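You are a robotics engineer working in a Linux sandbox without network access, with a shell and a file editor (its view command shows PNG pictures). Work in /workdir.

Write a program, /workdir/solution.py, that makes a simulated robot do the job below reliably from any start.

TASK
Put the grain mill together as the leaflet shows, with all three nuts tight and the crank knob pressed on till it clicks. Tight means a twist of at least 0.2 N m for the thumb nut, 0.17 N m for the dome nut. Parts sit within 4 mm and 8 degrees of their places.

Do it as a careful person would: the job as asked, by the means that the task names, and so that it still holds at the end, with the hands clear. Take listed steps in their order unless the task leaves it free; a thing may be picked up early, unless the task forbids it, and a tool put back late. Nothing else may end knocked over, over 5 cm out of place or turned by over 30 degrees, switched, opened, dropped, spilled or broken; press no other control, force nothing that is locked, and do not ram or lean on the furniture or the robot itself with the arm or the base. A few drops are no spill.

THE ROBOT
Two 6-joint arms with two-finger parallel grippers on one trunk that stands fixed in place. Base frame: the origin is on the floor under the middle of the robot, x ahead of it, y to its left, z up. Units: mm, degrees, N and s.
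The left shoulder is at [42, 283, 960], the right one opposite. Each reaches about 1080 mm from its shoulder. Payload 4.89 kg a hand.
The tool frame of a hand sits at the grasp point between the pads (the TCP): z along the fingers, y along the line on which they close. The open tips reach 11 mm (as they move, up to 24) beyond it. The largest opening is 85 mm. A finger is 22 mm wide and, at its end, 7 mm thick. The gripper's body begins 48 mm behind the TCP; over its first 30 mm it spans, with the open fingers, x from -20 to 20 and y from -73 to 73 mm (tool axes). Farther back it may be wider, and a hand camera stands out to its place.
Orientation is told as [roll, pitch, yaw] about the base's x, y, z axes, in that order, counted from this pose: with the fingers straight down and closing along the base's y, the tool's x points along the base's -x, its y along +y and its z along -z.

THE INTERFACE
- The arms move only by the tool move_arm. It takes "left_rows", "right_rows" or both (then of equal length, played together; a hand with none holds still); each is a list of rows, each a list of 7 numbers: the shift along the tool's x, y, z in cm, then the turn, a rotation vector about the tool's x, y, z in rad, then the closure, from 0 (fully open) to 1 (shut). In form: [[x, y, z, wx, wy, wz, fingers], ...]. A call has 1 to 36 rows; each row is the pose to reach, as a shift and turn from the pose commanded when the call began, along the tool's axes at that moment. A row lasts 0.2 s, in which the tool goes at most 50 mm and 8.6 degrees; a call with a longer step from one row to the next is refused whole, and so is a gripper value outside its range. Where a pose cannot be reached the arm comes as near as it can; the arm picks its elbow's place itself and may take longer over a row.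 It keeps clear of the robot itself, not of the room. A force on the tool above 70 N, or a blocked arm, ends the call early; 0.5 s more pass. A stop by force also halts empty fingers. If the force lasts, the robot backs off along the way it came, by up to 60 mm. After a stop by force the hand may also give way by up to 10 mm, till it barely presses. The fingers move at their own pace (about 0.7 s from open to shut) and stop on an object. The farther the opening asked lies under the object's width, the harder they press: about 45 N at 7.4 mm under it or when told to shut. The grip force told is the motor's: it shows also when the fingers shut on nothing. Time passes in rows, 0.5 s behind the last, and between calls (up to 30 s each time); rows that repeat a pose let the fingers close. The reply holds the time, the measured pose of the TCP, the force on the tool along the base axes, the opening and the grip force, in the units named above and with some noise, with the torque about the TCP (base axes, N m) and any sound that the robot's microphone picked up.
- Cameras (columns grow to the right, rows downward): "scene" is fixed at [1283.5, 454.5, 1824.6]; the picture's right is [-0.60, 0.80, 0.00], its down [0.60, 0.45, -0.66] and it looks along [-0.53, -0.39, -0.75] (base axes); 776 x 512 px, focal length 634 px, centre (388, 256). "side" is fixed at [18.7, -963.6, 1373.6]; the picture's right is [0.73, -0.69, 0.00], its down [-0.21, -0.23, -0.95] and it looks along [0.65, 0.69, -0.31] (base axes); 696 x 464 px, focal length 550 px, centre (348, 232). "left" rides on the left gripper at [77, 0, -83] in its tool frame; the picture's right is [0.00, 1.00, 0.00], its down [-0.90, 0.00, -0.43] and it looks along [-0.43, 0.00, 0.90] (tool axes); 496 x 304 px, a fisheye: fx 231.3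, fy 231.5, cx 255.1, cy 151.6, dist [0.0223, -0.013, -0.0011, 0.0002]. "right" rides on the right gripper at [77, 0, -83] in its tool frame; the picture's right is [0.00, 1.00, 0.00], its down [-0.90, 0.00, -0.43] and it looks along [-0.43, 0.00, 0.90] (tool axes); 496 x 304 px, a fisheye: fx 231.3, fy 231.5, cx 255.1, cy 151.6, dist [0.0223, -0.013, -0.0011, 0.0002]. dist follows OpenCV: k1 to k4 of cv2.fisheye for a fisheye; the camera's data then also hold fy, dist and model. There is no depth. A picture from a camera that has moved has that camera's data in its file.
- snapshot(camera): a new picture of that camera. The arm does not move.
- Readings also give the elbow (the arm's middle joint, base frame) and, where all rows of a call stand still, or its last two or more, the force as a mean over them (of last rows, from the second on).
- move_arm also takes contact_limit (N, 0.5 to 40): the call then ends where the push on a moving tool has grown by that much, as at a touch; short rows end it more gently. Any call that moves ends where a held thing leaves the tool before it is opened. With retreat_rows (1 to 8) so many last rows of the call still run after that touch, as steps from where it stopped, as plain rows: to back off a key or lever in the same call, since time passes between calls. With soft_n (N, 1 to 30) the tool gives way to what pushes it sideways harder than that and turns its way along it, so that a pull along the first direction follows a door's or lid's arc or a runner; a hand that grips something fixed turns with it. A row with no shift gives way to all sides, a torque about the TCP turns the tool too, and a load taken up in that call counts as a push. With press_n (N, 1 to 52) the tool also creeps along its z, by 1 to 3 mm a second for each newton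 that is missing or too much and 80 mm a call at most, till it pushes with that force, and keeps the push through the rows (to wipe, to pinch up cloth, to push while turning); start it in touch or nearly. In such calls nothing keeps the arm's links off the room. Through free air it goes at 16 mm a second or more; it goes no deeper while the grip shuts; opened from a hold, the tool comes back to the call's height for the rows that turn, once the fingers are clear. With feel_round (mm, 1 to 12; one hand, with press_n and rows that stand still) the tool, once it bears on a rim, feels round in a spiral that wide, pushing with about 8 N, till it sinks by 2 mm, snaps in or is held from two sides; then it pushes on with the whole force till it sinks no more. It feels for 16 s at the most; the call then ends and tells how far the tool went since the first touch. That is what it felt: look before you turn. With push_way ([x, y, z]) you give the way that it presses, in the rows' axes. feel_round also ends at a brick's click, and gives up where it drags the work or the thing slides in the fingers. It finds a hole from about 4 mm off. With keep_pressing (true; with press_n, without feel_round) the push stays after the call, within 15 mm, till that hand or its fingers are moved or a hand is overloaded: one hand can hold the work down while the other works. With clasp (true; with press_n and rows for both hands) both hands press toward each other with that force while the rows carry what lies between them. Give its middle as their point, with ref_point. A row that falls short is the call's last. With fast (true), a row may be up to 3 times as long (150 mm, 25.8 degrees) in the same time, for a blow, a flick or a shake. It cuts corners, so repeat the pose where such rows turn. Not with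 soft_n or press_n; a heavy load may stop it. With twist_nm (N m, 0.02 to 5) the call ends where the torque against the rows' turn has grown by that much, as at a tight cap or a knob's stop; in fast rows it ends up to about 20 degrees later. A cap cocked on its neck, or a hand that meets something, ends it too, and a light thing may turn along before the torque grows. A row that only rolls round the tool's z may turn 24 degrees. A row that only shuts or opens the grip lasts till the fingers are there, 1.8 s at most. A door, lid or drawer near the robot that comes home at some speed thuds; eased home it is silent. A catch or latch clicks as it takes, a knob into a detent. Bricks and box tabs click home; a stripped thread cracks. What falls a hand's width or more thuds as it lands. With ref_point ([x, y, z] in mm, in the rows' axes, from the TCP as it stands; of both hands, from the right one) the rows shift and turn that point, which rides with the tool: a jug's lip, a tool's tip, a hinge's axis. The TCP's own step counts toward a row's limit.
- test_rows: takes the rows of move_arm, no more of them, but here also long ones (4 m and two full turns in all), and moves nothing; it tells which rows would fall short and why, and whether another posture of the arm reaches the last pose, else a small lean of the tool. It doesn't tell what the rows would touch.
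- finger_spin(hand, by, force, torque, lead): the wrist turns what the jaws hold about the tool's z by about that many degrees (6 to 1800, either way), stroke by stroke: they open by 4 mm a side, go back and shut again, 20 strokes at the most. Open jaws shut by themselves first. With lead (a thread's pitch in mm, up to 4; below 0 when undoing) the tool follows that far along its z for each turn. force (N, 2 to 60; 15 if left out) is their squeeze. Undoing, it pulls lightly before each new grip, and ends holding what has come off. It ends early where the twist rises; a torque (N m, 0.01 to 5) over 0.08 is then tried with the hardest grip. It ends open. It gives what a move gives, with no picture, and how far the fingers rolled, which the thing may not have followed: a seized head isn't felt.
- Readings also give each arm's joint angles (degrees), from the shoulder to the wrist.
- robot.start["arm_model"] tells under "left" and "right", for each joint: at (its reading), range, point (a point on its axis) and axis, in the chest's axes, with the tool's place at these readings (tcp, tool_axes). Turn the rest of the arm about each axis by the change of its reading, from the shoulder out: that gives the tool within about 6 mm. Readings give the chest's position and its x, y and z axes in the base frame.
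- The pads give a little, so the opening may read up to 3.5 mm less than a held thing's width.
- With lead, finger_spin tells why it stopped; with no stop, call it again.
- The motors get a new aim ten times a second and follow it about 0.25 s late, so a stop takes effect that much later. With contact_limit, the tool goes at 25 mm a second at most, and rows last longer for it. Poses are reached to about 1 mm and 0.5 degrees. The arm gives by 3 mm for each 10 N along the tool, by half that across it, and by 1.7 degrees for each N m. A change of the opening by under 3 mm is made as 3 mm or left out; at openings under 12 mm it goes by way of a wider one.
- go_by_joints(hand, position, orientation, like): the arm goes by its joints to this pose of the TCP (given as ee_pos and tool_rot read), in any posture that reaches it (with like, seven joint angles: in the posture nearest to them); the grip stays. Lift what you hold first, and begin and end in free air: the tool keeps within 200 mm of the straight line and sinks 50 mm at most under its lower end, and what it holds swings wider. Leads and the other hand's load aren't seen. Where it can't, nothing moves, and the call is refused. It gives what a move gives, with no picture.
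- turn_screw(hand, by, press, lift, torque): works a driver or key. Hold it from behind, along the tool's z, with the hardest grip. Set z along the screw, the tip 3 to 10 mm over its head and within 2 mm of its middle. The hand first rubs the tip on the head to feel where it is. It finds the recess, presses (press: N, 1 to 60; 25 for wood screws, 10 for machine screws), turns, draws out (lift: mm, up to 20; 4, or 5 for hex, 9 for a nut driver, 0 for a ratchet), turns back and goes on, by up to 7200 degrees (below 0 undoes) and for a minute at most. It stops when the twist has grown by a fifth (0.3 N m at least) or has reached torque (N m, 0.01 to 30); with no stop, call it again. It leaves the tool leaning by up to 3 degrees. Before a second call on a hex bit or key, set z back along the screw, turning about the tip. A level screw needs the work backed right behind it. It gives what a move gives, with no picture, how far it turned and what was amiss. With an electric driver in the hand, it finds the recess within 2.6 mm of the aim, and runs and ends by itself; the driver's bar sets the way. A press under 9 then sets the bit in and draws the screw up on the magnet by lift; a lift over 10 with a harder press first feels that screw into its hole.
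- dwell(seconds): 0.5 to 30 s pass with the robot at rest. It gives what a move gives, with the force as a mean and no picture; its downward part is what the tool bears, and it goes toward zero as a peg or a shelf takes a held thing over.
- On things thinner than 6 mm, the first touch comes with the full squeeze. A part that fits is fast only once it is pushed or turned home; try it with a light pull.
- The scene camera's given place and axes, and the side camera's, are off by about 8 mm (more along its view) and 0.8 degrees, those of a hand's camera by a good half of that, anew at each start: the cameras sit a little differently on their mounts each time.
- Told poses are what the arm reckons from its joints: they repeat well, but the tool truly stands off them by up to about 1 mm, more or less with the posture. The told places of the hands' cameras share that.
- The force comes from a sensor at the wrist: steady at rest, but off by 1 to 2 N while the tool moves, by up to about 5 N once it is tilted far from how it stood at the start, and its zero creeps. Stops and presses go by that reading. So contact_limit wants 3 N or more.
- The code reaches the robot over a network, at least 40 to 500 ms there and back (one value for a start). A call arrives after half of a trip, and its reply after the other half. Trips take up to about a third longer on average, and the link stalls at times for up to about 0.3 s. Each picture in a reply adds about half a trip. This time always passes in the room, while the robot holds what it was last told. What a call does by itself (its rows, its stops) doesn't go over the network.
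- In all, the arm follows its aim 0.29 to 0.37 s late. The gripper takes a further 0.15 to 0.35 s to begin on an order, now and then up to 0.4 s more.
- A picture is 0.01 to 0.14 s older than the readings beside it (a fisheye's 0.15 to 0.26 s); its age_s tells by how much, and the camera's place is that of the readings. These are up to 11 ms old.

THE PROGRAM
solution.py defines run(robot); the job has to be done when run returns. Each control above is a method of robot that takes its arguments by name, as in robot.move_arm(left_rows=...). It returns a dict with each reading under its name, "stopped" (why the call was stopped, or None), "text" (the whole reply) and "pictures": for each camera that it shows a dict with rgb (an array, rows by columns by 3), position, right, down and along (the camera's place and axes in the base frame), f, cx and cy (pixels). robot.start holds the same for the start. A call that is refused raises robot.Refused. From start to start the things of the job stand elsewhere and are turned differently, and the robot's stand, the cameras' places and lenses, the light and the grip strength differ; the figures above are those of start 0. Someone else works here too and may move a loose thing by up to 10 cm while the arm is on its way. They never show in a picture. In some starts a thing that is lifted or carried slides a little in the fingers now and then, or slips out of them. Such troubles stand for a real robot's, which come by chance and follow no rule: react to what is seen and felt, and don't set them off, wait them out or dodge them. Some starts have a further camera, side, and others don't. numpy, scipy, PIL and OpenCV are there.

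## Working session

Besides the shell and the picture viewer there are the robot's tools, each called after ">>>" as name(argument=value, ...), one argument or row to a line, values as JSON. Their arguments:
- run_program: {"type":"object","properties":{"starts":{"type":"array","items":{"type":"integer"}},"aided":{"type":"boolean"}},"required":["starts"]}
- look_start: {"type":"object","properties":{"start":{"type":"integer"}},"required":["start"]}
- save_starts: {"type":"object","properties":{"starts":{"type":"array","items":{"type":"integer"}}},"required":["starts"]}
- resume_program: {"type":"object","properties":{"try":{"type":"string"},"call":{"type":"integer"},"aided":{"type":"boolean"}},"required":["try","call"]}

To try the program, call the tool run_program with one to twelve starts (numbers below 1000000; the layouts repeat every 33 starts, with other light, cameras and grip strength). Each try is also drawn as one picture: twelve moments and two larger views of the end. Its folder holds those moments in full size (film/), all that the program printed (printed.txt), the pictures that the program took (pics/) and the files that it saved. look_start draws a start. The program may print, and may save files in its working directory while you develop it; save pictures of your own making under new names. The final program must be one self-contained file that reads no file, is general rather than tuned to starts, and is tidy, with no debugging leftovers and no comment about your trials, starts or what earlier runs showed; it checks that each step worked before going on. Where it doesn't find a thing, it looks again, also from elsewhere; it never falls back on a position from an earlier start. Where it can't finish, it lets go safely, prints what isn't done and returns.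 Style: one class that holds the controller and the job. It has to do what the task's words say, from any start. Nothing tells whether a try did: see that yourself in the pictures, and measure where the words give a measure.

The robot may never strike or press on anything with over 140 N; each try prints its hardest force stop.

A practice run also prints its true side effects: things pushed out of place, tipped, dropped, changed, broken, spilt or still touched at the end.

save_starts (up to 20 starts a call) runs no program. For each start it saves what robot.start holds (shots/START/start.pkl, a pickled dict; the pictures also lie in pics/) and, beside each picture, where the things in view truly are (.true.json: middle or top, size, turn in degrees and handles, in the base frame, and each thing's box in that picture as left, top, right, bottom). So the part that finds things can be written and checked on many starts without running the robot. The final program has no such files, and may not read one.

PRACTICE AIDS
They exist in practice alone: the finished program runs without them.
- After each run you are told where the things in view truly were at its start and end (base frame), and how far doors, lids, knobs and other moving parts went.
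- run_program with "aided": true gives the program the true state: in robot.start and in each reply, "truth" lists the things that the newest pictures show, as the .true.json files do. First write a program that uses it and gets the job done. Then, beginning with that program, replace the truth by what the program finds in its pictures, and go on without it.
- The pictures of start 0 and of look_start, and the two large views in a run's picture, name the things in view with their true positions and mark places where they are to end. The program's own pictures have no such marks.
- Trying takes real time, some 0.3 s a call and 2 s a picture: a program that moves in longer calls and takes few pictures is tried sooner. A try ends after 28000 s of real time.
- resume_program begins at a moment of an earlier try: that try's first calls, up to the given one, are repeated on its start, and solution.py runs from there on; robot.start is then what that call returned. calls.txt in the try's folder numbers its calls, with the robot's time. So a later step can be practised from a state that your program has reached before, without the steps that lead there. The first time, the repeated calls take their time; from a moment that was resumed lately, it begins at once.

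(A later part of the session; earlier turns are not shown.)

```bash
cd /workdir && ls && wc -l src/*.py && cat lg.py && ls runs | tail -12
```

```text
base.py
boards0.pkl
boards1.pkl
cal006.pkl
cal007.pkl
calib.py
cam.py
cams0.pkl
cols.pkl
cols.py
ds.py
dv.py
ed.py
exp1.py
exp2.py
exp3.py
exp4.py
found0.pkl
found1.pkl
lg.py
mall.sh
mk.sh
mkviews.py
mock.py
mont.py
o0.txt
o1.txt
pics
runs
shots
solution.py
src
src_bak1
start0
t.py
tab.py
tc.py
tr.py
trc.py
truth0.pkl
ts.py
tune.py
v.png
v1.png
vf.py
views
vw.py
why.py
   237 src/a_geom.py
   155 src/b_parts.py
   145 src/c_see.py
   203 src/c_shape.py
    80 src/d_fit.py
   276 src/d_search.py
   320 src/e_motion.py
   293 src/f_look.py
   267 src/g_handle.py
   294 src/h_job.py
    99 src/x_dev.py
    24 src/y_data.py
    17 src/y_exp.py
     4 src/y_full.py
    20 src/y_servo.py
  2434 total
import sys,glob,re
# usage: lg.py run_start from_call to_call [grep]
d=glob.glob(f'runs/{sys.argv[1]}*')[0]; a,b=int(sys.argv[2]),int(sys.argv[3]); pat=sys.argv[4] if len(sys.argv)>4 else '^(?!.*(meas body|saved|stock))'
for l in open(d+'/log.txt'):
    m=re.match(r'#(\d+)',l)
    if m and a<=int(m[1])<=b and re.search(pat,l):
        l=re.sub(r'\s+',' ',l).replace("'contact_limit': ",'c').replace(', ',',').replace('thumb nut','tn').replace('<run_path>.Trouble:','').replace('the right tool went since the first touch','went').replace('the left tool went since the first touch','went')
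        print(l[:190])
026_start60
026_start61
026_start62
027_start20
027_start25
027_start5
027_start9
028_start5
029_start12
029_start20
029_start29
029_start7
```

```bash
cd /workdir && cat src/h_job.py
```

```text
    # ------------------------------------------------------------ nuts

    def upright_hand(self, point):
        return max(SIDE, key=lambda hand: reach_margin(hand, (point + 50 * UP, DOWN)))

    def hover_over(self, hand, part, opening, roll):
        """Brings an upright hand over a round part of the mill; gives the middle of the part's foot."""
        self.closure[hand] = closure_for(opening)
        self.travel({hand: upright(hand, part.pose[0] + (part.kind.height + 15) * UP, part.kind.width, roll)}, rest=3)
        views = [self.look(hand)]
        self.measure_mill(views)
        return np.append(self.measure(part, views, FIRM).pose[0][:2], part.pose[0][2])

    def come_onto(self, hand, nut, roll=-155):
        """Sets the open fingers round a nut."""
        foot = self.hover_over(hand, nut, nut.kind.width + 9, roll)
        grip = upright(hand, foot + 4 * UP, nut.kind.width, roll)
        self.glide({hand: (np.append(grip[0][:2], self.aim[hand][0][2]), grip[1])}, 10)
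        self.glide({hand: grip}, 4, contact_limit=8)
        if self.miss(hand, grip) > 4:
            raise Trouble(f"the fingers did not get round the {nut.name}")

    def stroke(self, hand, nut, angle, step, twist):
        """Takes a new grip on a nut and turns it; tells whether the twist was reached."""
        wide = closure_for(nut.kind.width + 9)
        back = -155 - self.wrist(hand)
        rows = [[0, 0, 0, 0, 0, np.radians(each), wide] for each in np.linspace(0, back, int(abs(back) / 23) + 2)]
        self.closure[hand] = 1.0
        self.command("move_arm", **{hand + "_rows": rows + [rows[-1], rows[-1][:6] + [1.0]]})
        self.track_aim(hand)
        if abs(self.opening(hand) - nut.kind.width) > 3.5:
            raise Trouble(f"the {nut.name} is not between the fingers")
        thread, start = THREADS[nut.name], self.wrist(hand)
        stopped = self.roll(hand, angle, step, thread.pitch, twist_nm=twist)
        height = nut.seat[0][2] - thread.pitch * (self.wrist(hand) - start) / 360
        self.seat(nut, placed(*nut.seat[0][:2], max(height, thread.home)))
        return "torque" in (stopped or "")

    def run_down(self, hand, nut):
        """Spins a nut down its thread till it bears."""
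        thread = THREADS[nut.name]
        for _ in range(int(360 / 315 * (nut.seat[0][2] - thread.home) / thread.pitch) + 4):
            if self.stroke(hand, nut, 315, 22, 0.16) and nut.seat[0][2] < thread.home + 1.5:
                break
        self.seat(nut, placed(*nut.seat[0][:2], thread.home))

    def touch_top(self, hand, top, opening):
        """Brings the fingertips from straight above onto a point; tells how high over it they touch."""
        self.set_jaws([hand], opening)
        self.glide({hand: (top + (tip_reach(opening) + 7) * UP, self.aim[hand][1])}, 10)
        if not self.shift(hand, -13 * UP, 1.3, contact_limit=4):
            raise Trouble("the fingertips touched nothing")
        return self.pose(hand)[0][2] - tip_reach(opening) - top[2]

    def press_tight(self, hand, nut):
        """Turns a nut with the fingertips pressing on its top; tells whether its twist was reached."""
        thread = THREADS[nut.name]
        top = np.append(self.aim[hand][0][:2], nut.pose[0][2] + thread.bearing)
        self.set_jaws([hand], nut.kind.width + 9)
        for _ in range(4):
            self.glide({hand: (top + 38 * UP, self.aim[hand][1])}, 8)
            self.roll(hand, -120 - self.wrist(hand), 22)
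            self.touch_top(hand, top, thread.opening)
            self.press(hand, 50, 6, keep_pressing=True)
            stopped = self.roll(hand, 140, 4, press_n=50, twist_nm=thread.twist)
            self.shift(hand, 20 * UP, 6)
            self.track_aim(hand)
            if "torque" in (stopped or ""):
                return True
        return False

    def tighten(self, hand, nut):
        """Twists a nut tight: by its sides, and from above where the grip slips first."""
        twist = THREADS[nut.name].twist
        if not any(self.stroke(hand, nut, 260, 8, twist) for _ in range(2)) and not self.press_tight(hand, nut):
            self.undone.append(f"the {nut.name} may not be tight")

    def screw_on(self, name, tighten):
        """Runs a thumb nut down, if it is not down yet, and tightens it if that is asked."""
        nut = self.parts[name]
        hand = self.upright_hand(nut.pose[0])
        self.park(OTHER[hand])
        self.come_onto(hand, nut)
        if nut.seat[0][2] > THREADS[name].home + 1:
            self.run_down(hand, nut)
        if tighten:
            self.tighten(hand, nut)
        self.let_go(hand)

    def block_crank(self, hand):
        """Puts shut fingers into the crank's way, so that the spindle cannot turn along; gives where it will rest."""
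        bearings = SIDE[hand] * 110 + np.arange(-45.0, 46, 5)
        matrices = rot_z(bearings) @ rot_y(45) @ rot_z(180) @ DOWN
        poses = self.body.pose[0] + apply(rot_z(bearings), vec(84, 0, 212)) - tip_reach(0) * matrices[:, :, 2], matrices
        free = abs(wrap(bearings - yaw_of(self.parts["crank"].pose[1]))) > 30
        score = self.rate(hand, poses, (0,), self.blocks(), 40, free) - abs(bearings - SIDE[hand] * 110) / 30
        if score.max() == -np.inf:
            raise Trouble("the crank cannot be held")
        self.closure[hand] = 1.0
        self.travel({hand: (poses[0][score.argmax()], matrices[score.argmax()])})
        return bearings[score.argmax()] + 17

    def find_crank(self):
        crank, nut = self.parts["crank"], self.parts["dome nut"]
        views = self.inspect(self.nearest_hand(nut.pose[0]), [nut.pose[0]] * 2, 190, without=["dome nut"])
        self.measure_mill(views)
        self.measure_spin(crank, views, range(0, 360, 6))

    def screw_on_dome_nut(self):
        nut, crank = self.parts["dome nut"], self.parts["crank"]
        hand = self.upright_hand(nut.pose[0])
        self.find_crank()
        self.park(hand)
        rest = self.block_crank(OTHER[hand])
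        self.come_onto(hand, nut)
        self.run_down(hand, nut)
        self.tighten(hand, nut)
        self.let_go(hand)
        self.seat(crank, placed(*crank.seat[0], rest - yaw_of(self.body.pose[1])))
        self.park(OTHER[hand])
        self.find_crank()

    # ------------------------------------------------------------ crank, knob and tray

    def press_knob(self):
        """Presses the knob onto its pin till it clicks."""
        knob = self.parts["knob"]
        hand = self.upright_hand(knob.pose[0])
        self.park(OTHER[hand])
        top = self.hover_over(hand, knob, 40, 0) + knob.kind.height * UP
        height = self.touch_top(hand, top, 0)
        clicked = False
        for force in (28, 42):
            if not clicked:
                self.press(hand, force, 10)
                clicked = "heard" in self.state["text"]
        self.shift(hand, 14 * UP, 8)
        self.track_aim(hand)
        if not clicked and min(height, self.touch_top(hand, top, 0)) > -1.3:
            raise Trouble("the knob did not click")
        self.seat(knob, compose(self.parts["crank"].seat, placed(PIN, 0, 8)))
        self.closure[hand] = closure_for(40)

    def set_crank(self):
        """Turns the crank by its nut till it points as the leaflet shows."""
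        crank, nut, knob = (self.parts[name] for name in ("crank", "dome nut", "knob"))
        for _ in range(4):
            off = yaw_of(crank.seat[1])
            if abs(off) < 3:
                return
            hand = self.upright_hand(nut.pose[0])
            self.park(OTHER[hand])
            self.come_onto(hand, nut, -off / 2)
            self.set_jaws([hand], 0)
            self.roll(hand, off, 8)
            self.let_go(hand)
            self.seat(crank, placed(*crank.seat[0]))
            knob.seat = knob.pose = None
            self.shift(hand, 50 * UP)
            self.find_crank()
            self.seat(knob, compose(crank.seat, placed(PIN, 0, 8)))
        self.undone.append("the crank does not point as in the leaflet")

    def slide_tray_in(self):
        """Takes the tray by a wall and slides it into the body as far as the fingers allow."""
        step, tray = STEPS["tray"], self.parts["tray"]
        hand = self.pick(tray)

        def move(across, depth, up, pace, **options):
            """Goes to a place in the body's frame; tells how far in the tray is there."""
            self.glide({hand: self.holding_at(hand, compose(self.body.pose, placed(across, depth, 11.4 + up)))}, pace, **options)
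            return seen_from(self.body.pose, self.held_pose(hand)[0])[1]

        for _ in range(3):
            views = []
            for height in (70, 11.4):
                self.travel({hand: self.holding_at(hand, compose(self.body.pose, placed(0, -166, height)))}, rest=3)
                views.append(self.look(hand))
                self.measure_mill(views)
            for across, up in ((0, 0), (0, 1.2), (0, -1.2), (2, 0), (-2, 0), (2, 1.5), (-2, 1.5), (2, -1.5), (-2, -1.5)):
                move(across, -158, up, 10)
                if move(across, -138, up, 1.5, contact_limit=5) < -142:
                    continue
                if any(move(across, step.seat[0][1], up, 3, contact_limit=limit) > -92 for limit in (6, 6, 8)):
                    self.release(hand)
                    self.seat(tray, placed(0, seen_from(self.body.pose, tray.pose[0])[1], 10))
                    return
            move(0, -166, 0, 8)
        raise Trouble("the tray does not go into the body")

    def push_tray_home(self):
        """Pushes the tray in by its knob with shut fingertips."""
        tray, inward = self.parts["tray"], self.body.pose[1][:, 1]
        matrices = np.array([self.body.pose[1] @ rot_z(-90) @ rot_y(45) @ rot_z(spin) @ DOWN for spin in (0, 180)])
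        poses = point_of(tray.pose, (0, -100, 13)) - tip_reach(0) * matrices[:, :, 2], matrices
        scores = {hand: self.rate(hand, poses, (0,), self.blocks(), 40) - np.linalg.norm(self.aim[hand][0] - poses[0][0]) / 200
                  for hand in SIDE}
        hand = max(SIDE, key=lambda hand: scores[hand].max())
        self.park(OTHER[hand])
        self.closure[hand] = 1.0
        start = poses[0][scores[hand].argmax()], matrices[scores[hand].argmax()]
        self.travel({hand: start})
        way = 15.7 + TRAY_HOME[0][1] - tray.seat[0][1]
        for length, pace in ((way - 8, 4), (way + 6, 1.3)):
            self.glide({hand: (start[0] + length * inward, start[1])}, pace, contact_limit=6)
        short = way - (self.pose(hand)[0] - start[0]) @ inward
        self.shift(hand, -25 * inward, 10)
        self.seat(tray, compose(TRAY_HOME, placed(y=-short * (short > 3))))
        self.closure[hand] = closure_for(40)
        if short > 3:
            raise Trouble("the tray is not home")

    # ------------------------------------------------------------ the job

    def attempt(self, action, *arguments):
        """Does a piece of the job, starting it afresh when something goes wrong."""
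        for left in (3, 2, 1, 0):
            try:
                if self.mill_lost:
                    self.find_mill_again()
                return action(*arguments)
            except (Trouble, self.robot.Refused) as trouble:
                print(trouble)
                self.come_clear()
                if not left:
                    raise Trouble(str(trouble)) from trouble

    def come_clear(self):
        for hand in SIDE:
            for _ in range(2):
                try:
                    self.let_go(hand)
                    self.park(hand)
                    break
                except (Trouble, self.robot.Refused) as trouble:
                    print(trouble)

    def mount_part(self, name):
        """Puts a part in, unless it is in already, and checks that it sits."""
        part = self.parts[name]
        if part.seat is None:
            self.put_in(name)
        if name == "crank":
            self.seat(part, (part.seat[0], rot_z(yaw_of(part.seat[1])) @ rot_y(6)))
        views = self.check_seat(part)
        if name == "runner stone":
            self.measure_spin(part, views, range(0, 90, 9), (vec(0, 0, 22), 9))

    def mount_thumb_nut(self, name, tighten):
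        self.mount_part(name)
        self.screw_on(name, tighten)
        self.check_seat(self.parts[name])

    def mount_dome_nut(self):
        self.mount_part("dome nut")
        self.screw_on_dome_nut()
        self.check_seat(self.parts["dome nut"])

    def mount_knob(self):
        self.mount_part("knob")
        self.press_knob()

    def mount_tray(self):
        if self.parts["tray"].seat is None:
            self.slide_tray_in()
        self.push_tray_home()
        self.check_seat(self.parts["tray"])

    def pieces(self):
        """The job in the leaflet's order: what each piece does, and how."""
        def mount(*names):
            return [(f"fit the {name}", self.mount_part, name) for name in names]

        return [("find the parts", self.take_stock), ("find the body's opening", self.find_front),
                ("set the body right", self.site_mill),
                *mount("bed stone", "spring", "runner stone", "spindle", "feed cone", "casing", "hopper", "bridge"),
                ("run the first thumb nut down", self.mount_thumb_nut, "first thumb nut", False),
                ("tighten the second thumb nut", self.mount_thumb_nut, "second thumb nut", True),
                ("tighten the first thumb nut", self.mount_thumb_nut, "first thumb nut", True),
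                *mount("bushing", "collar", "crank"),
                ("tighten the dome nut", self.mount_dome_nut), ("press the knob on", self.mount_knob),
                ("set the crank", self.set_crank), ("slide the tray in", self.mount_tray)]

    def run(self):
        pieces = self.pieces()
        try:
            while pieces:
                self.attempt(*pieces[0][1:])
                pieces.pop(0)
        except Trouble:
            self.undone += [piece[0] for piece in pieces]
        self.come_clear()
        print("Not done: " + "; ".join(self.undone) if self.undone else "The mill is put together.")
```

```bash
cd /workdir && cat src/g_handle.py
```

```text
    # ------------------------------------------------------------ taking and setting down

    def still_there(self, plan):
        """Looks at a part from just over its grip and corrects the plan; tells whether the part shows where it was."""
        part = plan.part
        before, after = sights_of(part.views), sights_of([self.look(plan.hand)])
        scene = self.scene([part.name])
        pose = self.keyed(part, refit(part.look, part.pose, before + after, scene).pose)
        if edge_score(part.shape, pose, after) < 0.4 * edge_score(part.shape, pose, before):
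            return False
        afloat = hover_height(part.shape, pose, scene.ground)
        pose = raised(pose, -afloat * (abs(afloat) < 2))
        plan.start, part.pose = compose(compose(pose, inverse(part.pose)), plan.start), pose
        return True

    def reach_for(self, part, planner):
        """Brings an open hand over a part that is still where it was seen; gives the plan for the grip, if there is one."""
        doubted, perched, part.perched = None, part.perched, False
        for _ in range(4):
            plan = part.pose is not None and planner(part)
            if not perched:
                self.locate(part, plan and plan.hand)
                plan = planner(part)
            if not plan:
                return None
            self.park(OTHER[plan.hand])
            self.closure[plan.hand] = closure_for(plan.grip.width + plan.play)
            self.travel({plan.hand: backed_off(compose(plan.start, plan.grip.pose), 40)}, rest=3)
            if perched or self.still_there(plan) or doubted is not None and np.linalg.norm(doubted - part.pose[0]) < 3:
                return plan
            doubted = part.pose[0]
        raise Trouble(f"the {part.name} does not stay in its place")

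    def grasp(self, plan):
        """Goes down onto a part from over its grip and takes it up."""
        part, hand, take = plan.part, plan.hand, compose(plan.start, plan.grip.pose)
        self.glide({hand: take}, 5, contact_limit=8)
        if self.miss(hand, take) < 4:
            self.set_jaws([hand], 0)
        if self.miss(hand, take) > 4 or abs(self.opening(hand) - plan.grip.width) > 3.5:
            part.misses.append(take[1])
            raise Trouble(f"the grip on the {part.name} missed")
        planned = inverse(plan.grip.pose)
        pose = compose(inverse(self.pose(hand)), plan.start)[0] * [1, 0, 1] + planned[0] * [0, 1, 0], planned[1]
        self.held[hand] = Record(part=part, pose=pose, gripped=pose, width=self.opening(hand), drop=plan.grip.drop,
                                 origin=plan.start)
        self.shift(hand, 36 * UP, 8, rest=0)

    def make_room(self, part):
        """Moves a part that cannot be taken straight to its seat, or else what is next to it, to a free place."""
        loose = [other for other in self.parts.values() if other.seat is None and other.pose is not None
                 and other.name not in ("body", "spindle") and np.linalg.norm(other.pose[0] - part.pose[0]) < 110]
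        for other in sorted(loose, key=lambda other: np.linalg.norm(other.pose[0] - part.pose[0])):
            plan = self.plan_move(other) and self.reach_for(other, self.plan_move)
            if plan:
                self.grasp(plan)
                self.held[plan.hand].origin = plan.goal
                self.let_go(plan.hand)
                other.views, other.misses = [], []
                return
        raise Trouble(f"there is no room to grip the {part.name}")

    def pick(self, part):
        """Takes a part up, so that it can go into its seat; gives the hand that holds it."""
        for _ in range(4):
            plan = self.reach_for(part, self.plan_step)
            if plan:
                self.grasp(plan)
                return plan.hand
            self.make_room(part)
        raise Trouble(f"the {part.name} cannot be gripped")

    def holding_at(self, hand, pose, height=0.0):
        """The tool pose that holds the part so high over a pose."""
        return raised(compose(pose, inverse(self.held[hand].pose)), height)

    def descend(self, hand, goal, gates, lowest):
        """Lets the held part down over a goal till it touches, slowly at the gates; tells how high it then is."""
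        heights = np.arange(self.held_pose(hand)[0][2] - goal[0][2], lowest - 1, -1.0)
        if len(heights) > 1:
            slow = (abs(heights[1:, None] - gates).min(1) < 4) | (heights[1:] < lowest + 10)
            positions, matrix = self.holding_at(hand, goal, heights)
            way = positions, np.array([matrix] * len(heights)), np.where(slow, 1.3, 5)
            self.play(self.paced({hand: way}, 1), contact_limit=5)
        return self.held_pose(hand)[0][2] - goal[0][2]

    def release(self, hand):
        hold, pose = self.held[hand], self.held_pose(hand)
        self.held[hand], hold.part.pose = None, pose
        self.set_jaws([hand], max(hold.width + 9, 14))

    def let_go(self, hand):
        """Puts what a hand holds back where it was taken, or takes the fingers off what they grip."""
        hold = self.held[hand]
        if hold:
            self.travel({hand: self.holding_at(hand, hold.origin, 36)})
            self.descend(hand, hold.origin, vec(30, 12), -4)
            self.release(hand)
        elif self.closure[hand] == 1 and self.opening(hand) > 2:
            self.set_jaws([hand], self.opening(hand) + 9)

    # ------------------------------------------------------------ putting parts in

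    def best_spin(self, hand, step):
        """How to turn the held part in its seat, so that the hand has room and reach."""
        hold = self.held[hand]
        kind = hold.part.kind
        puts = self.holding_at(hand, spun([self.seat_of(step)], kind.fits), hold.drop)
        score = self.rate(hand, puts, (hold.width, hold.width + 8), self.blocks(), step.rise + 2)
        score -= abs(arm_posture(hand, puts).roll - self.wrist(hand)) / 120
        if score.max() == -np.inf:
            raise Trouble(f"the {step.name} cannot be put in from this grip")
        return kind.fits[score.argmax()]

    def peer_past(self, hand, step, goal):
        """Looks at a seat with the held part drawn aside, from over everything that the mill could put in the way."""
        over, balls = self.holding_at(hand, goal, step.gates.max()), self.held[hand].part.kind.balls
        away = unit(over[1][:, 0] * [-1, -1, 0])
        aside = over[0] + away * (20 + (balls[:, 3] - balls[:, :3] @ goal[1].T @ away).max()), over[1]
        centres, radii = hand_balls(hand, aside, self.tool_balls(hand))
        least = max(lift_needed(self.blocks(), centres, radii + 12), 0)
        for lift in (max(COUNTER + 205 - (centres[:, 2] - radii).min(), least), least):
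            if self.route(hand, raised(aside, lift)):
                self.travel({hand: raised(aside, lift)}, rest=3)
                return [self.look(hand)]
        return self.inspect(hand, [point_of(self.parts[step.on].pose, step.mouth)], 220)

    def aim_at_seat(self, hand, step):
        """Brings the held part over its seat and measures both; gives the pose that it is to take."""
        spin = placed(yaw=self.best_spin(hand, step))
        views = self.peer_past(hand, step, compose(self.seat_of(step), spin))
        goal = compose(self.measure_seat(step, views), spin)
        self.travel({hand: self.holding_at(hand, goal, step.rise)}, rest=3)
        goal = compose(self.measure_seat(step, views + [self.look(hand)]), spin)
        self.settle(hand, self.holding_at(hand, goal, step.rise))
        return goal

    def wiggle(self, hand):
        """Twists the held part to and fro under a light push, till its square drops in."""
        start = self.held_pose(hand)
        for first, last in ((0, 48), (48, -48), (-48, 0)):
            now = self.held_pose(hand)[0], start[1]
            angles = np.linspace(first, last, abs(last - first) // 4 + 1)[1:]
            self.bear_along(hand, 3, self.holding_at(hand, spun([now], angles)))
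            if start[0][2] - self.held_pose(hand)[0][2] > 3:
                return

    def circle_in(self, hand):
        """Slides the held part round in widening circles under a light push, till it sinks."""
        top = self.pose(hand)[0][2]
        for radius in (1.6, 2.5, 3.4, 4.3):
            position, matrix = self.aim[hand]
            ring = position + np.vstack([circle(radius, 0, int(8 * radius)), np.zeros((2, 3))])
            self.bear_along(hand, 3.5, (ring, np.array([matrix] * len(ring))))
            if top - self.pose(hand)[0][2] > 2.2:
                return

    def is_caught(self, hand):
        """Tells whether the held part sits on something that keeps it from going sideways."""
        middle, places = self.aim[hand], []
        for across in (2.2, -2.2, 0):
            self.glide({hand: (middle[0] + across * unit(vec(1, 1, 0)) + 0.8 * UP, middle[1])}, rest=2)
            self.aim[hand] = middle[0] + across * unit(vec(1, 1, 0)) + 0.8 * UP, middle[1]
            places.append(self.pose(hand)[0][:2])
        return np.linalg.norm(places[0] - places[1]) < 2.2

    def work_in(self, hand, step, goal):
        """Lowers the held part into its seat, feeling for the way where it catches; tells whether it got there."""
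        drop, last, stuck = self.held[hand].drop, step.gates.min(), np.inf
        for _ in range(len(step.gates) + 2):
            height = self.descend(hand, goal, step.gates, drop - 3 if drop else -6)
            jammed = height > stuck - 1.5
            if step.name in THREADS:
                if height < last + 2 and self.is_caught(hand):
                    return True
            elif height < last - (2 if jammed else 3.5):
                if height > drop + 4:
                    self.press(hand, 7, 8)
                return self.held_pose(hand)[0][2] - goal[0][2] < drop + 12
            if jammed:
                return False
            stuck = height
            if step.keyed and height < last + 3:
                self.wiggle(hand)
            else:
                self.circle_in(hand)
            position, matrix = self.held_pose(hand)
            goal = np.append(position[:2], goal[0][2]), rot_z(yaw_of(matrix))
        return False

    def put_in(self, name):
        """Takes a part and sets it in its seat."""
        step, part = STEPS[name], self.parts[name]
        hand = self.pick(part)
        for _ in range(3):
            goal = self.aim_at_seat(hand, step)
            if self.work_in(hand, step, goal):
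                self.release(hand)
                seat = compose(inverse(self.body.pose), self.seat_of(step))
                self.seat(part, placed(*seat[0], yaw_of(self.body.pose[1].T @ part.pose[1])))
                return
            self.glide({hand: raised(self.aim[hand], goal[0][2] + step.rise - self.held_pose(hand)[0][2])}, 8)
        raise Trouble(f"the {name} does not go into its seat")

    # ------------------------------------------------------------ moving the mill

    @staticmethod
    def spare_reach(pose):
        """How much reach upright hands have to spare over the nuts and the knob of a mill that stands so."""
        spots = carried(pose, np.array([[POST, 0, 248], [-POST, 0, 248], [0, 0, 290], [PIN, 0, 305]]))
        return np.max([reach_margin(hand, (spots, np.broadcast_to(DOWN, spots.shape + (3,)))) for hand in SIDE], 0).min(-1)

    def site_score(self, sites):
        """Rates places for the body, as far as there is a lack of reach over its nuts or of room round it."""
        outline = carried(sites, self.body.kind.balls[self.body.kind.balls[:, 2] == 0, :3])
        small = [each for name in LONG_PARTS + SMALL_PARTS if self.parts[name].pose is not None
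                 for each in part_blocks(self.parts[name].kind, self.parts[name].pose)]
        room, elbow_room = (block_offsets(blocks, outline)[0].min((-2, -1), initial=99)
                            for blocks in (self.blocks(without=["body"])[1:], np.reshape(small, (-1, 8))))
        return Record(reach=self.spare_reach(sites), room=room, elbow_room=elbow_room)

    def best_site(self):
        """A free place between the boards where the nuts are in reach and the opening faces the robot."""
        board = self.fixtures["small board"][0]
        places = np.array([(board[0] + x, board[1] + y, COUNTER) for x in range(-65, 40, 5) for y in range(190, 280, 5)])
        site = self.site_score((places, np.broadcast_to(rot_z(-90), (len(places), 3, 3))))
        score = (1.5 * np.minimum(site.reach, 14) + 3 * np.minimum(site.room, 9) + np.minimum(site.elbow_room, 58)
                 - np.linalg.norm(places - self.body.pose[0], axis=1) / 10)
        return places[score.argmax()], rot_z(-90)

    def carry_mill(self, goal):
        """Lifts the body by its two posts, a hand on each, and sets it down a quarter turn at most from how it was."""
        start = self.body.pose
        share, spin = np.linspace(0, 1, 12), wrap(yaw_of(goal[1]) - yaw_of(start[1]))
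        way = start[0] + np.outer(share, (goal[0] - start[0]) * [1, 1, 0]), start[1] @ rot_z(spin * share)
        balls = self.body.kind.balls
        lift = np.clip(lift_needed(self.blocks(without=["body"])[1:], carried(way, balls[:, :3]), balls[:, 3]).max(), 0, 60) + 10
        grips, backs = {}, {}
        for hand, side in SIDE.items():
            matrix = rot_z(180 + 115 * side) @ rot_y(-40) @ DOWN
            posts = carried(way, vec(side * POST * np.sign(way[1][6, 1, 0]), 0, 172)[None])[:, 0]
            grips[hand] = posts - matrix[:, 2] * (tip_reach(8) - 12), matrix
            backs[hand] = 15 * UP - 40 * matrix[:, 2]
            self.closure[hand] = closure_for(32)
        self.travel({hand: (places[0] + backs[hand], matrix) for hand, (places, matrix) in grips.items()})
        if not self.glide({hand: (places[0], matrix) for hand, (places, matrix) in grips.items()}, 5, contact_limit=8):
            self.set_jaws(SIDE, 0)
        if all(abs(self.opening(hand) - 8) < 3 for hand in SIDE):
            self.glide({hand: raised(self.aim[hand], lift) for hand in SIDE}, 8)
            self.play(self.paced({hand: (places + lift * UP, np.array([matrix] * len(places)), 8)
                                  for hand, (places, matrix) in grips.items()}, 1))
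            self.glide({hand: (places[-1] - 1.5 * UP, matrix) for hand, (places, matrix) in grips.items()}, 2.5)
            self.set_mill((way[0][-1], way[1][-1]))
        self.set_jaws(SIDE, 32)
        self.glide({hand: (self.aim[hand][0] + backs[hand], self.aim[hand][1]) for hand in SIDE})

    def site_mill(self):
        """Turns and moves the body where its nuts would be out of reach, its opening faces away or it crowds the parts."""
        for moves in range(5):
            spin, site = wrap(-90 - yaw_of(self.body.pose[1])), self.site_score(self.body.pose)
            if abs(spin) < 30 and site.reach > 4 and (moves or site.elbow_room > 45):
                return
            goal = self.best_site()
            self.carry_mill(goal if abs(spin) < 105 else (goal[0], self.body.pose[1] @ rot_z(90 * np.sign(spin))))
            self.look_at(self.body)
        raise Trouble("the body could not be brought into reach")
```

```bash
cd /workdir && cat src/f_look.py
```

```text
    # ------------------------------------------------------------ looking

    def snapshot(self, hand):
        picture = self.robot.snapshot(camera=hand)["pictures"][hand]
        return new_view(picture, compose(told_eye(picture), inverse(self.told_mount[hand])), self.opening(hand))

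    def look(self, hand):
        """Takes a view; what the hand holds is measured in it and then left out of it."""
        view, hold = develop(self.snapshot(hand), self.mount[hand]), self.held[hand]
        self.idle_force[hand] = self.force(hand)[2]
        if hold:
            self.gauge(hold, view, self.mount[hand])
            blank_out(view.clear, view, hold.part.shape, compose(view.tool, hold.pose))
        return view

    def gauge(self, hold, view, mount):
        """Measures how a part lies in the fingers: as it was gripped, unless it has clearly slid down or swung.

        One view tells little about distance, so the fits stay close to what they start from."""
        shape, sights, sag = hold.part.shape, [(view, mount)], unit(-view.tool[1][2] * [1, 0, 1])
        fits = []
        for slide, swing in product((0, 2.5, 5, 8, 12), (0, -6, 6, -13, 13, -22, 22)):
            start = compose((vec(0, 0, tip_reach(hold.width) - 11) + slide * sag, rot_y(swing)),
                            raised(hold.gripped, 11 - tip_reach(hold.width)))
            pose = fit(shape, start, sights, (0.3, 0.1, 0.3, 0.4, 1.2, 0.4) if fits else (0.1, 0.1, 0.12, 0.4, 0.4, 0.4))
            fits.append(Record(pose=pose, score=edge_score(shape, pose, sights), worth=1 - slide / 100 - abs(swing) / 200))
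        best = max(fits, key=lambda found: found.score * found.worth)
        if best.score > max(1.3 * fits[0].score, 0.3):
            hold.gripped = best.pose
        else:
            best = fits[0]
        hold.pose, hold.score = best.pose, best.score

    def view_pose(self, hand, target, distance, earlier=(), without=(), toward=None):
        """A free pose near the present one that shows the target from a side not seen earlier, or from a given one."""
        spins, leans, extra = [a.ravel() for a in np.meshgrid(np.arange(-180, 180, 15), (0, -20, 20, -35), (0, 40, 90, 150))]
        matrices = rot_z(spins) @ rot_y(leans) @ DOWN
        sights = matrices @ SIGHT
        eyes = target - (distance + extra[:, None]) * sights
        poses = eyes - matrices @ EYE[0], matrices
        centres, radii = hand_balls(hand, poses, self.tool_balls(hand))
        reach = np.minimum(reach_margin(hand, poses), reach_margin(hand, raised(poses, 30)))
        free = (reach > 5) & (lift_needed(self.blocks(), centres, radii + 16) <= 0)
        line = target - sights[:, None] * np.arange(30, 200, 8)[:, None]
        screened = (gaps(self.blocks(without), line, 6) < 0).sum(1) > 1
        rolls = arm_posture(hand, poses).roll - self.wrist(hand)
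        cost = extra / 20 + abs(leans) / 15 + abs(rolls) / 45 + 8 * screened + np.maximum(40 - reach, 0) / 20
        for view in earlier:
            cost += np.maximum(35 - angle_between(sights, target - view.eye[0]), 0) / 4
        if toward is not None:
            cost += angle_between(sights, toward) / 2
        for k in np.argsort(cost + 1000 * ~free)[:40]:
            if free[k] and self.route(hand, (poses[0][k], matrices[k])):
                return poses[0][k], matrices[k]
        return None

    def inspect(self, hand, targets, distance, earlier=(), **options):
        """Takes a view of each target, every one from another side."""
        views = []
        self.park(OTHER[hand])
        for target in targets:
            pose = self.view_pose(hand, target, distance, [*earlier, *views][-3:], **options)
            if pose is not None:
                self.travel({hand: pose}, rest=3)
                views.append(self.look(hand))
        return views

    # ------------------------------------------------------------ finding things

    def scene(self, without=()):
        """What a loose thing may rest on, and what may hide it."""
        def blocks_of(names):
            return [each for name in names if name not in without and self.parts[name].pose is not None
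                    for each in part_blocks(self.parts[name].kind, self.parts[name].pose)]

        mill = ["body"] + [name for name in ("bed stone", "runner stone") if self.parts[name].seat is not None]
        fixed = [each for name, pose in self.fixtures.items() if "board" in name for each in part_blocks(FIXTURES[name], pose)]
        return Record(ground=np.array([COUNTER_BLOCK] + fixed + blocks_of(mill)),
                      screens=np.array([COUNTER_BLOCK] + blocks_of(["body", "tray", "casing", "hopper"])))

    def find(self, name, spots, views):
        """The pose of the one thing of this name round the spots."""
        fits = search(LOOKS[name], spots, views, self.scene([name]))
        if not fits or fits[0].score < 0.15:
            raise Trouble(f"the {name} was not found")
        return fits[0].pose

    def identify(self, names, zone, views):
        """Finds loose parts in a zone, the surest first, as each one found makes the rest easier."""
        for least in (0.42, 0.32, 0):
            missing = [self.parts[name] for name in names if self.parts[name].pose is None]
            if not missing:
                return
            scene, fits = self.scene(), {}
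            known = np.array([COUNTER_BLOCK] + [each for part in self.parts.values() if part.pose is not None
                                                for each in part_blocks(part.kind, part.pose)])
            for part in missing:
                if id(part.look) not in fits:
                    found = search(part.look, sweep(part.look, zone, views, scene, 5), views, scene)
                    fits[id(part.look)] = [each for each in found if gaps(known, each.centre, 0) > 1]
            for name, found in assign({part.name: fits[id(part.look)] for part in missing}).items():
                part = self.parts[name]
                if found.score > max(least, part.look.least):
                    part.pose = found.pose
                    account_for(views, part.shape, part.pose)

    def survey(self):
        """Flies both cameras over the work place, which also shows how they sit on the hands."""
        taken = {hand: [] for hand in SIDE}
        for stop in SURVEY:
            goals = {hand: (vec(x, y, SURVEY_HEIGHT), rot_z(yaw) @ DOWN) for hand, (x, y, yaw) in stop.items()}
            if self.mount:
                self.travel(goals, rest=3)
            else:
                self.glide(goals, 42, rest=3)
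            for hand in SIDE:
                taken[hand].append(self.snapshot(hand))
        self.mount = self.mount or {hand: calibrate(taken[hand]) for hand in SIDE}
        return [develop(view, self.mount[hand]) for hand in SIDE for view in taken[hand]]

    def take_stock(self):
        """Finds the body, the boards, what stands round them, and the parts."""
        views = self.survey()
        self.body.pose = self.find("body", sweep(LOOKS["body"], WORK_PLACE, views, self.scene(), 3), views)
        beside = self.body.pose[0][:2] + [[-80, -310], [80, -150]]
        board = self.find("small board", sweep(LOOKS["small board"], beside, views, self.scene(), 3), views)
        for name, fixture in FIXTURES.items():
            self.fixtures[name] = self.find(name, [board[0] + fixture.place + SHAPES[name].centre], views)
        self.parts["spindle"].pose = self.spindle_in_block(views)
        self.sort_out(views)

    def spindle_in_block(self, views):
        board = self.fixtures["long board"]
        return self.find("spindle", [point_of(board, (60, -55, 96))], views)[0], board[1]

    def sort_out(self, views):
        """Finds the parts whose places are not known, on and round the two boards."""
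        small, long = self.fixtures["small board"], self.fixtures["long board"]
        self.discount(views)
        self.identify(BIG_PARTS, long[0][:2] + [[-130, -280], [130, 300]], views)
        zone = small[0][:2] + [[-130, -190], [150, 170]]
        self.identify(LONG_PARTS, zone, views)
        if any(self.parts[name].pose is None for name in LONG_PARTS + SMALL_PARTS):
            near = self.inspect("right", carried(small, vec(-60, 10, 18, -60, -70, 18, 80, -70, 18, 80, 10, 18).reshape(4, 3)), 190)
            self.discount(near)
            self.identify(LONG_PARTS + SMALL_PARTS, zone, views + near)

    def discount(self, views):
        """Leaves what is known out of the search in these views."""
        for name in ("sponge", "leaflet"):
            account_for(views, SHAPES[name], self.fixtures[name])
        for part in self.parts.values():
            if part.pose is not None:
                account_for(views, part.shape, part.pose)

    def hunt(self, part, last, attempt):
        """Looks for a part that is not where it was: round its last place, then everywhere."""
        part.pose = None
        if last is not None and attempt < 2:
            hand, middle = nearer_hand(last), np.append(last[:2], MAT + 15)
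            ring = middle + circle(60, 0, 3 + attempt)
            views = self.inspect(hand, ring, 240 + 40 * attempt, part.views)
            self.discount(views)
            self.identify([part.name], middle[:2] + np.array([[-1, -1], [1, 1]]) * (130 + 90 * attempt), views)
            return
        for name in BIG_PARTS + LONG_PARTS + SMALL_PARTS:
            if self.parts[name].seat is None:
                self.parts[name].pose = None
        views = self.survey()
        self.sort_out(views)
        self.identify([part.name], self.fixtures["small board"][0][:2] + [[-130, -280], [300, 950]], views)

    def confirm(self, part, hand):
        """Measures a loose part from two sides; tells whether it is where it was thought to be."""
        centre = point_of(part.pose, part.shape.centre)
        part.views = self.inspect(hand, [centre] * 2, 125 + 0.8 * part.shape.size, part.views, without=[part.name])
        scene = self.scene([part.name])
        fits = search(part.look, [centre], part.views, scene, part.look.reach + 8)
        if not fits or fits[0].score < part.look.least:
            return False
        kind = PART_KINDS[part.name]
        for rival in [rival for group in LOOKALIKES if kind in group for rival in group if rival != kind]:
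            if search(LOOKS[rival], [fits[0].centre], part.views, scene)[0].score > 1.3 * fits[0].score:
                return False
        part.pose = self.keyed(part, fits[0].pose)
        return True

    def keyed(self, part, pose):
        """The spindle's squares are too small to see; they lie as the block holds them."""
        return (pose[0], self.fixtures["long board"][1]) if part.name == "spindle" else pose

    def locate(self, part, hand=None):
        """Makes sure of a loose part's pose, searching for it where it has gone."""
        last = part.lost_at
        for attempt in range(4):
            if part.pose is not None:
                last = part.pose[0]
                if self.confirm(part, hand if hand and not attempt else nearer_hand(last)):
                    return
            if attempt < 3:
                self.hunt(part, last, attempt)
        raise Trouble(f"the {part.name} was not found")

    # ------------------------------------------------------------ measuring the mill

    def set_mill(self, pose):
        self.body.pose = pose
        for part in self.parts.values():
            if part.seat is not None:
                part.pose = compose(pose, part.seat)

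    def measure(self, part, views, slack, focus=None, spread=3, start=None):
        """Fits a part of the mill among the others; gives its pose and how well it shows there."""
        start = start or part.pose
        others = [(other.shape, compose(inverse(start), other.pose)) for other in self.parts.values()
                  if other is not part and (other is self.body or other.seat is not None)]
        shape, sights = amid(part.shape, others, focus), sights_of(views)
        pose = fit(shape, start, sights, slack, spreads=(spread, 2.5, 2, 1.5, 1, 1))
        return Record(pose=pose, score=edge_score(shape, pose, sights))

    def measure_mill(self, views):
        start = placed(*self.body.pose[0][:2], COUNTER, yaw_of(self.body.pose[1]))
        found = max((self.measure(self.body, views, (4, 4, 0.02, 0.01, 0.01, 3), None, spread, start) for spread in (3, 6)),
                    key=lambda found: found.score)
        if found.score < 0.3:
            self.mill_lost = True
            raise Trouble("the mill is not where it was")
        self.set_mill(found.pose)

    def find_mill_again(self):
        last = self.body.pose
        views = self.inspect(nearer_hand(last[0]), last[0] + circle(60, 75, 3), 330)
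        zone = last[0][:2] + [[-130, -130], [130, 130]]
        pose = self.find("body", sweep(LOOKS["body"], zone, views, self.scene(["body"]), 3), views)
        self.set_mill((pose[0], last[1] @ rot_z(wrap(yaw_of(pose[1]) - yaw_of(last[1]), 90))))
        self.mill_lost = False

    def measure_seat(self, step, views):
        """The pose of a step's seat, going by what shows round its mouth."""
        self.measure_mill(views)
        if step.on == "crank":
            self.measure_spin(self.parts["crank"], views, range(-12, 13, 6))
        return compose(self.measure(self.parts[step.on], views, FIRM, (step.mouth, step.around)).pose, step.seat)

    def measure_spin(self, part, views, spins, focus=None):
        """Finds how a part is turned about the spindle, trying these turns from how it was."""
        fits = [self.measure(part, views, (1, 1, 0.5, 0.3, 0.3, 5), focus, 4, compose(part.pose, placed(yaw=spin)))
                for spin in spins]
        best = max(fits, key=lambda found: found.score * (0.3 + paint_score(part.shape, found.pose, sights_of(views))))
        self.seat(part, placed(*part.seat[0], yaw_of(self.body.pose[1].T @ best.pose[1])))

    def seat(self, part, seat):
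        """Counts a part as sitting so in the mill's frame."""
        part.seat, part.pose = seat, compose(self.body.pose, seat)

    def look_at(self, part, count=2, earlier=()):
        """Views of a part of the mill, with the mill measured anew."""
        top = point_of(part.pose, part.shape.centre * [1, 1, 2])
        views = self.inspect(self.nearest_hand(top), [top] * count, 115 + 0.6 * part.shape.size, earlier, without=[part.name])
        self.measure_mill(views)
        return views

    def nearest_hand(self, point):
        return min(SIDE, key=lambda hand: np.linalg.norm(self.aim[hand][0] - point))

    def check_seat(self, part):
        """Makes sure by sight that a part sits in its seat; gives the views."""
        views = []
        for again in (False, True):
            views += self.look_at(part, earlier=views)
            fits = [self.measure(part, views, (2.5, 2.5, 2.5, 4, 4, 3), start=raised(part.pose, lift))
                    for lift in ((0, 4, 8, 14, 21) if again else (0,))]
            found = max(fits, key=lambda found: found.score)
            shift, matrix = compose(inverse(part.pose), found.pose)
            if found.score > 0.3 and np.linalg.norm(shift * [1, 1, 0.5 if part.name in THREADS else 1]) < 3.2 and slant(matrix) < 7:
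                return views
        part.seat, part.views, part.perched = None, [], found.score > 0.3
        part.pose, part.lost_at = found.pose if part.perched else None, part.pose[0]
        raise Trouble(f"the {part.name} is not in its seat")

    def find_front(self):
        """The body looks the same from both sides when seen from above, so its opening is looked into."""
        sides = sorted((compose(self.body.pose, placed(yaw=yaw)) for yaw in (0, 180)), key=lambda pose: -pose[1][:, 1] @ (1, 0.3, 0))
        for pose in sides * 2:
            face = point_of(pose, (0, -75, 45))
            views = self.inspect(nearer_hand(face - 100 * pose[1][:, 1]), [face], 230, toward=pose[1][:, 1] - UP)
            ratio = views and angle_between(-pose[1][:, 1], views[0].eye[0] - face) < 58 and darkness(views[0], pose)
            if ratio:
                self.set_mill(pose if ratio < 0.52 else compose(pose, placed(yaw=180)))
                self.measure_mill(views)
                return
        raise Trouble("the body's opening was not seen")
```

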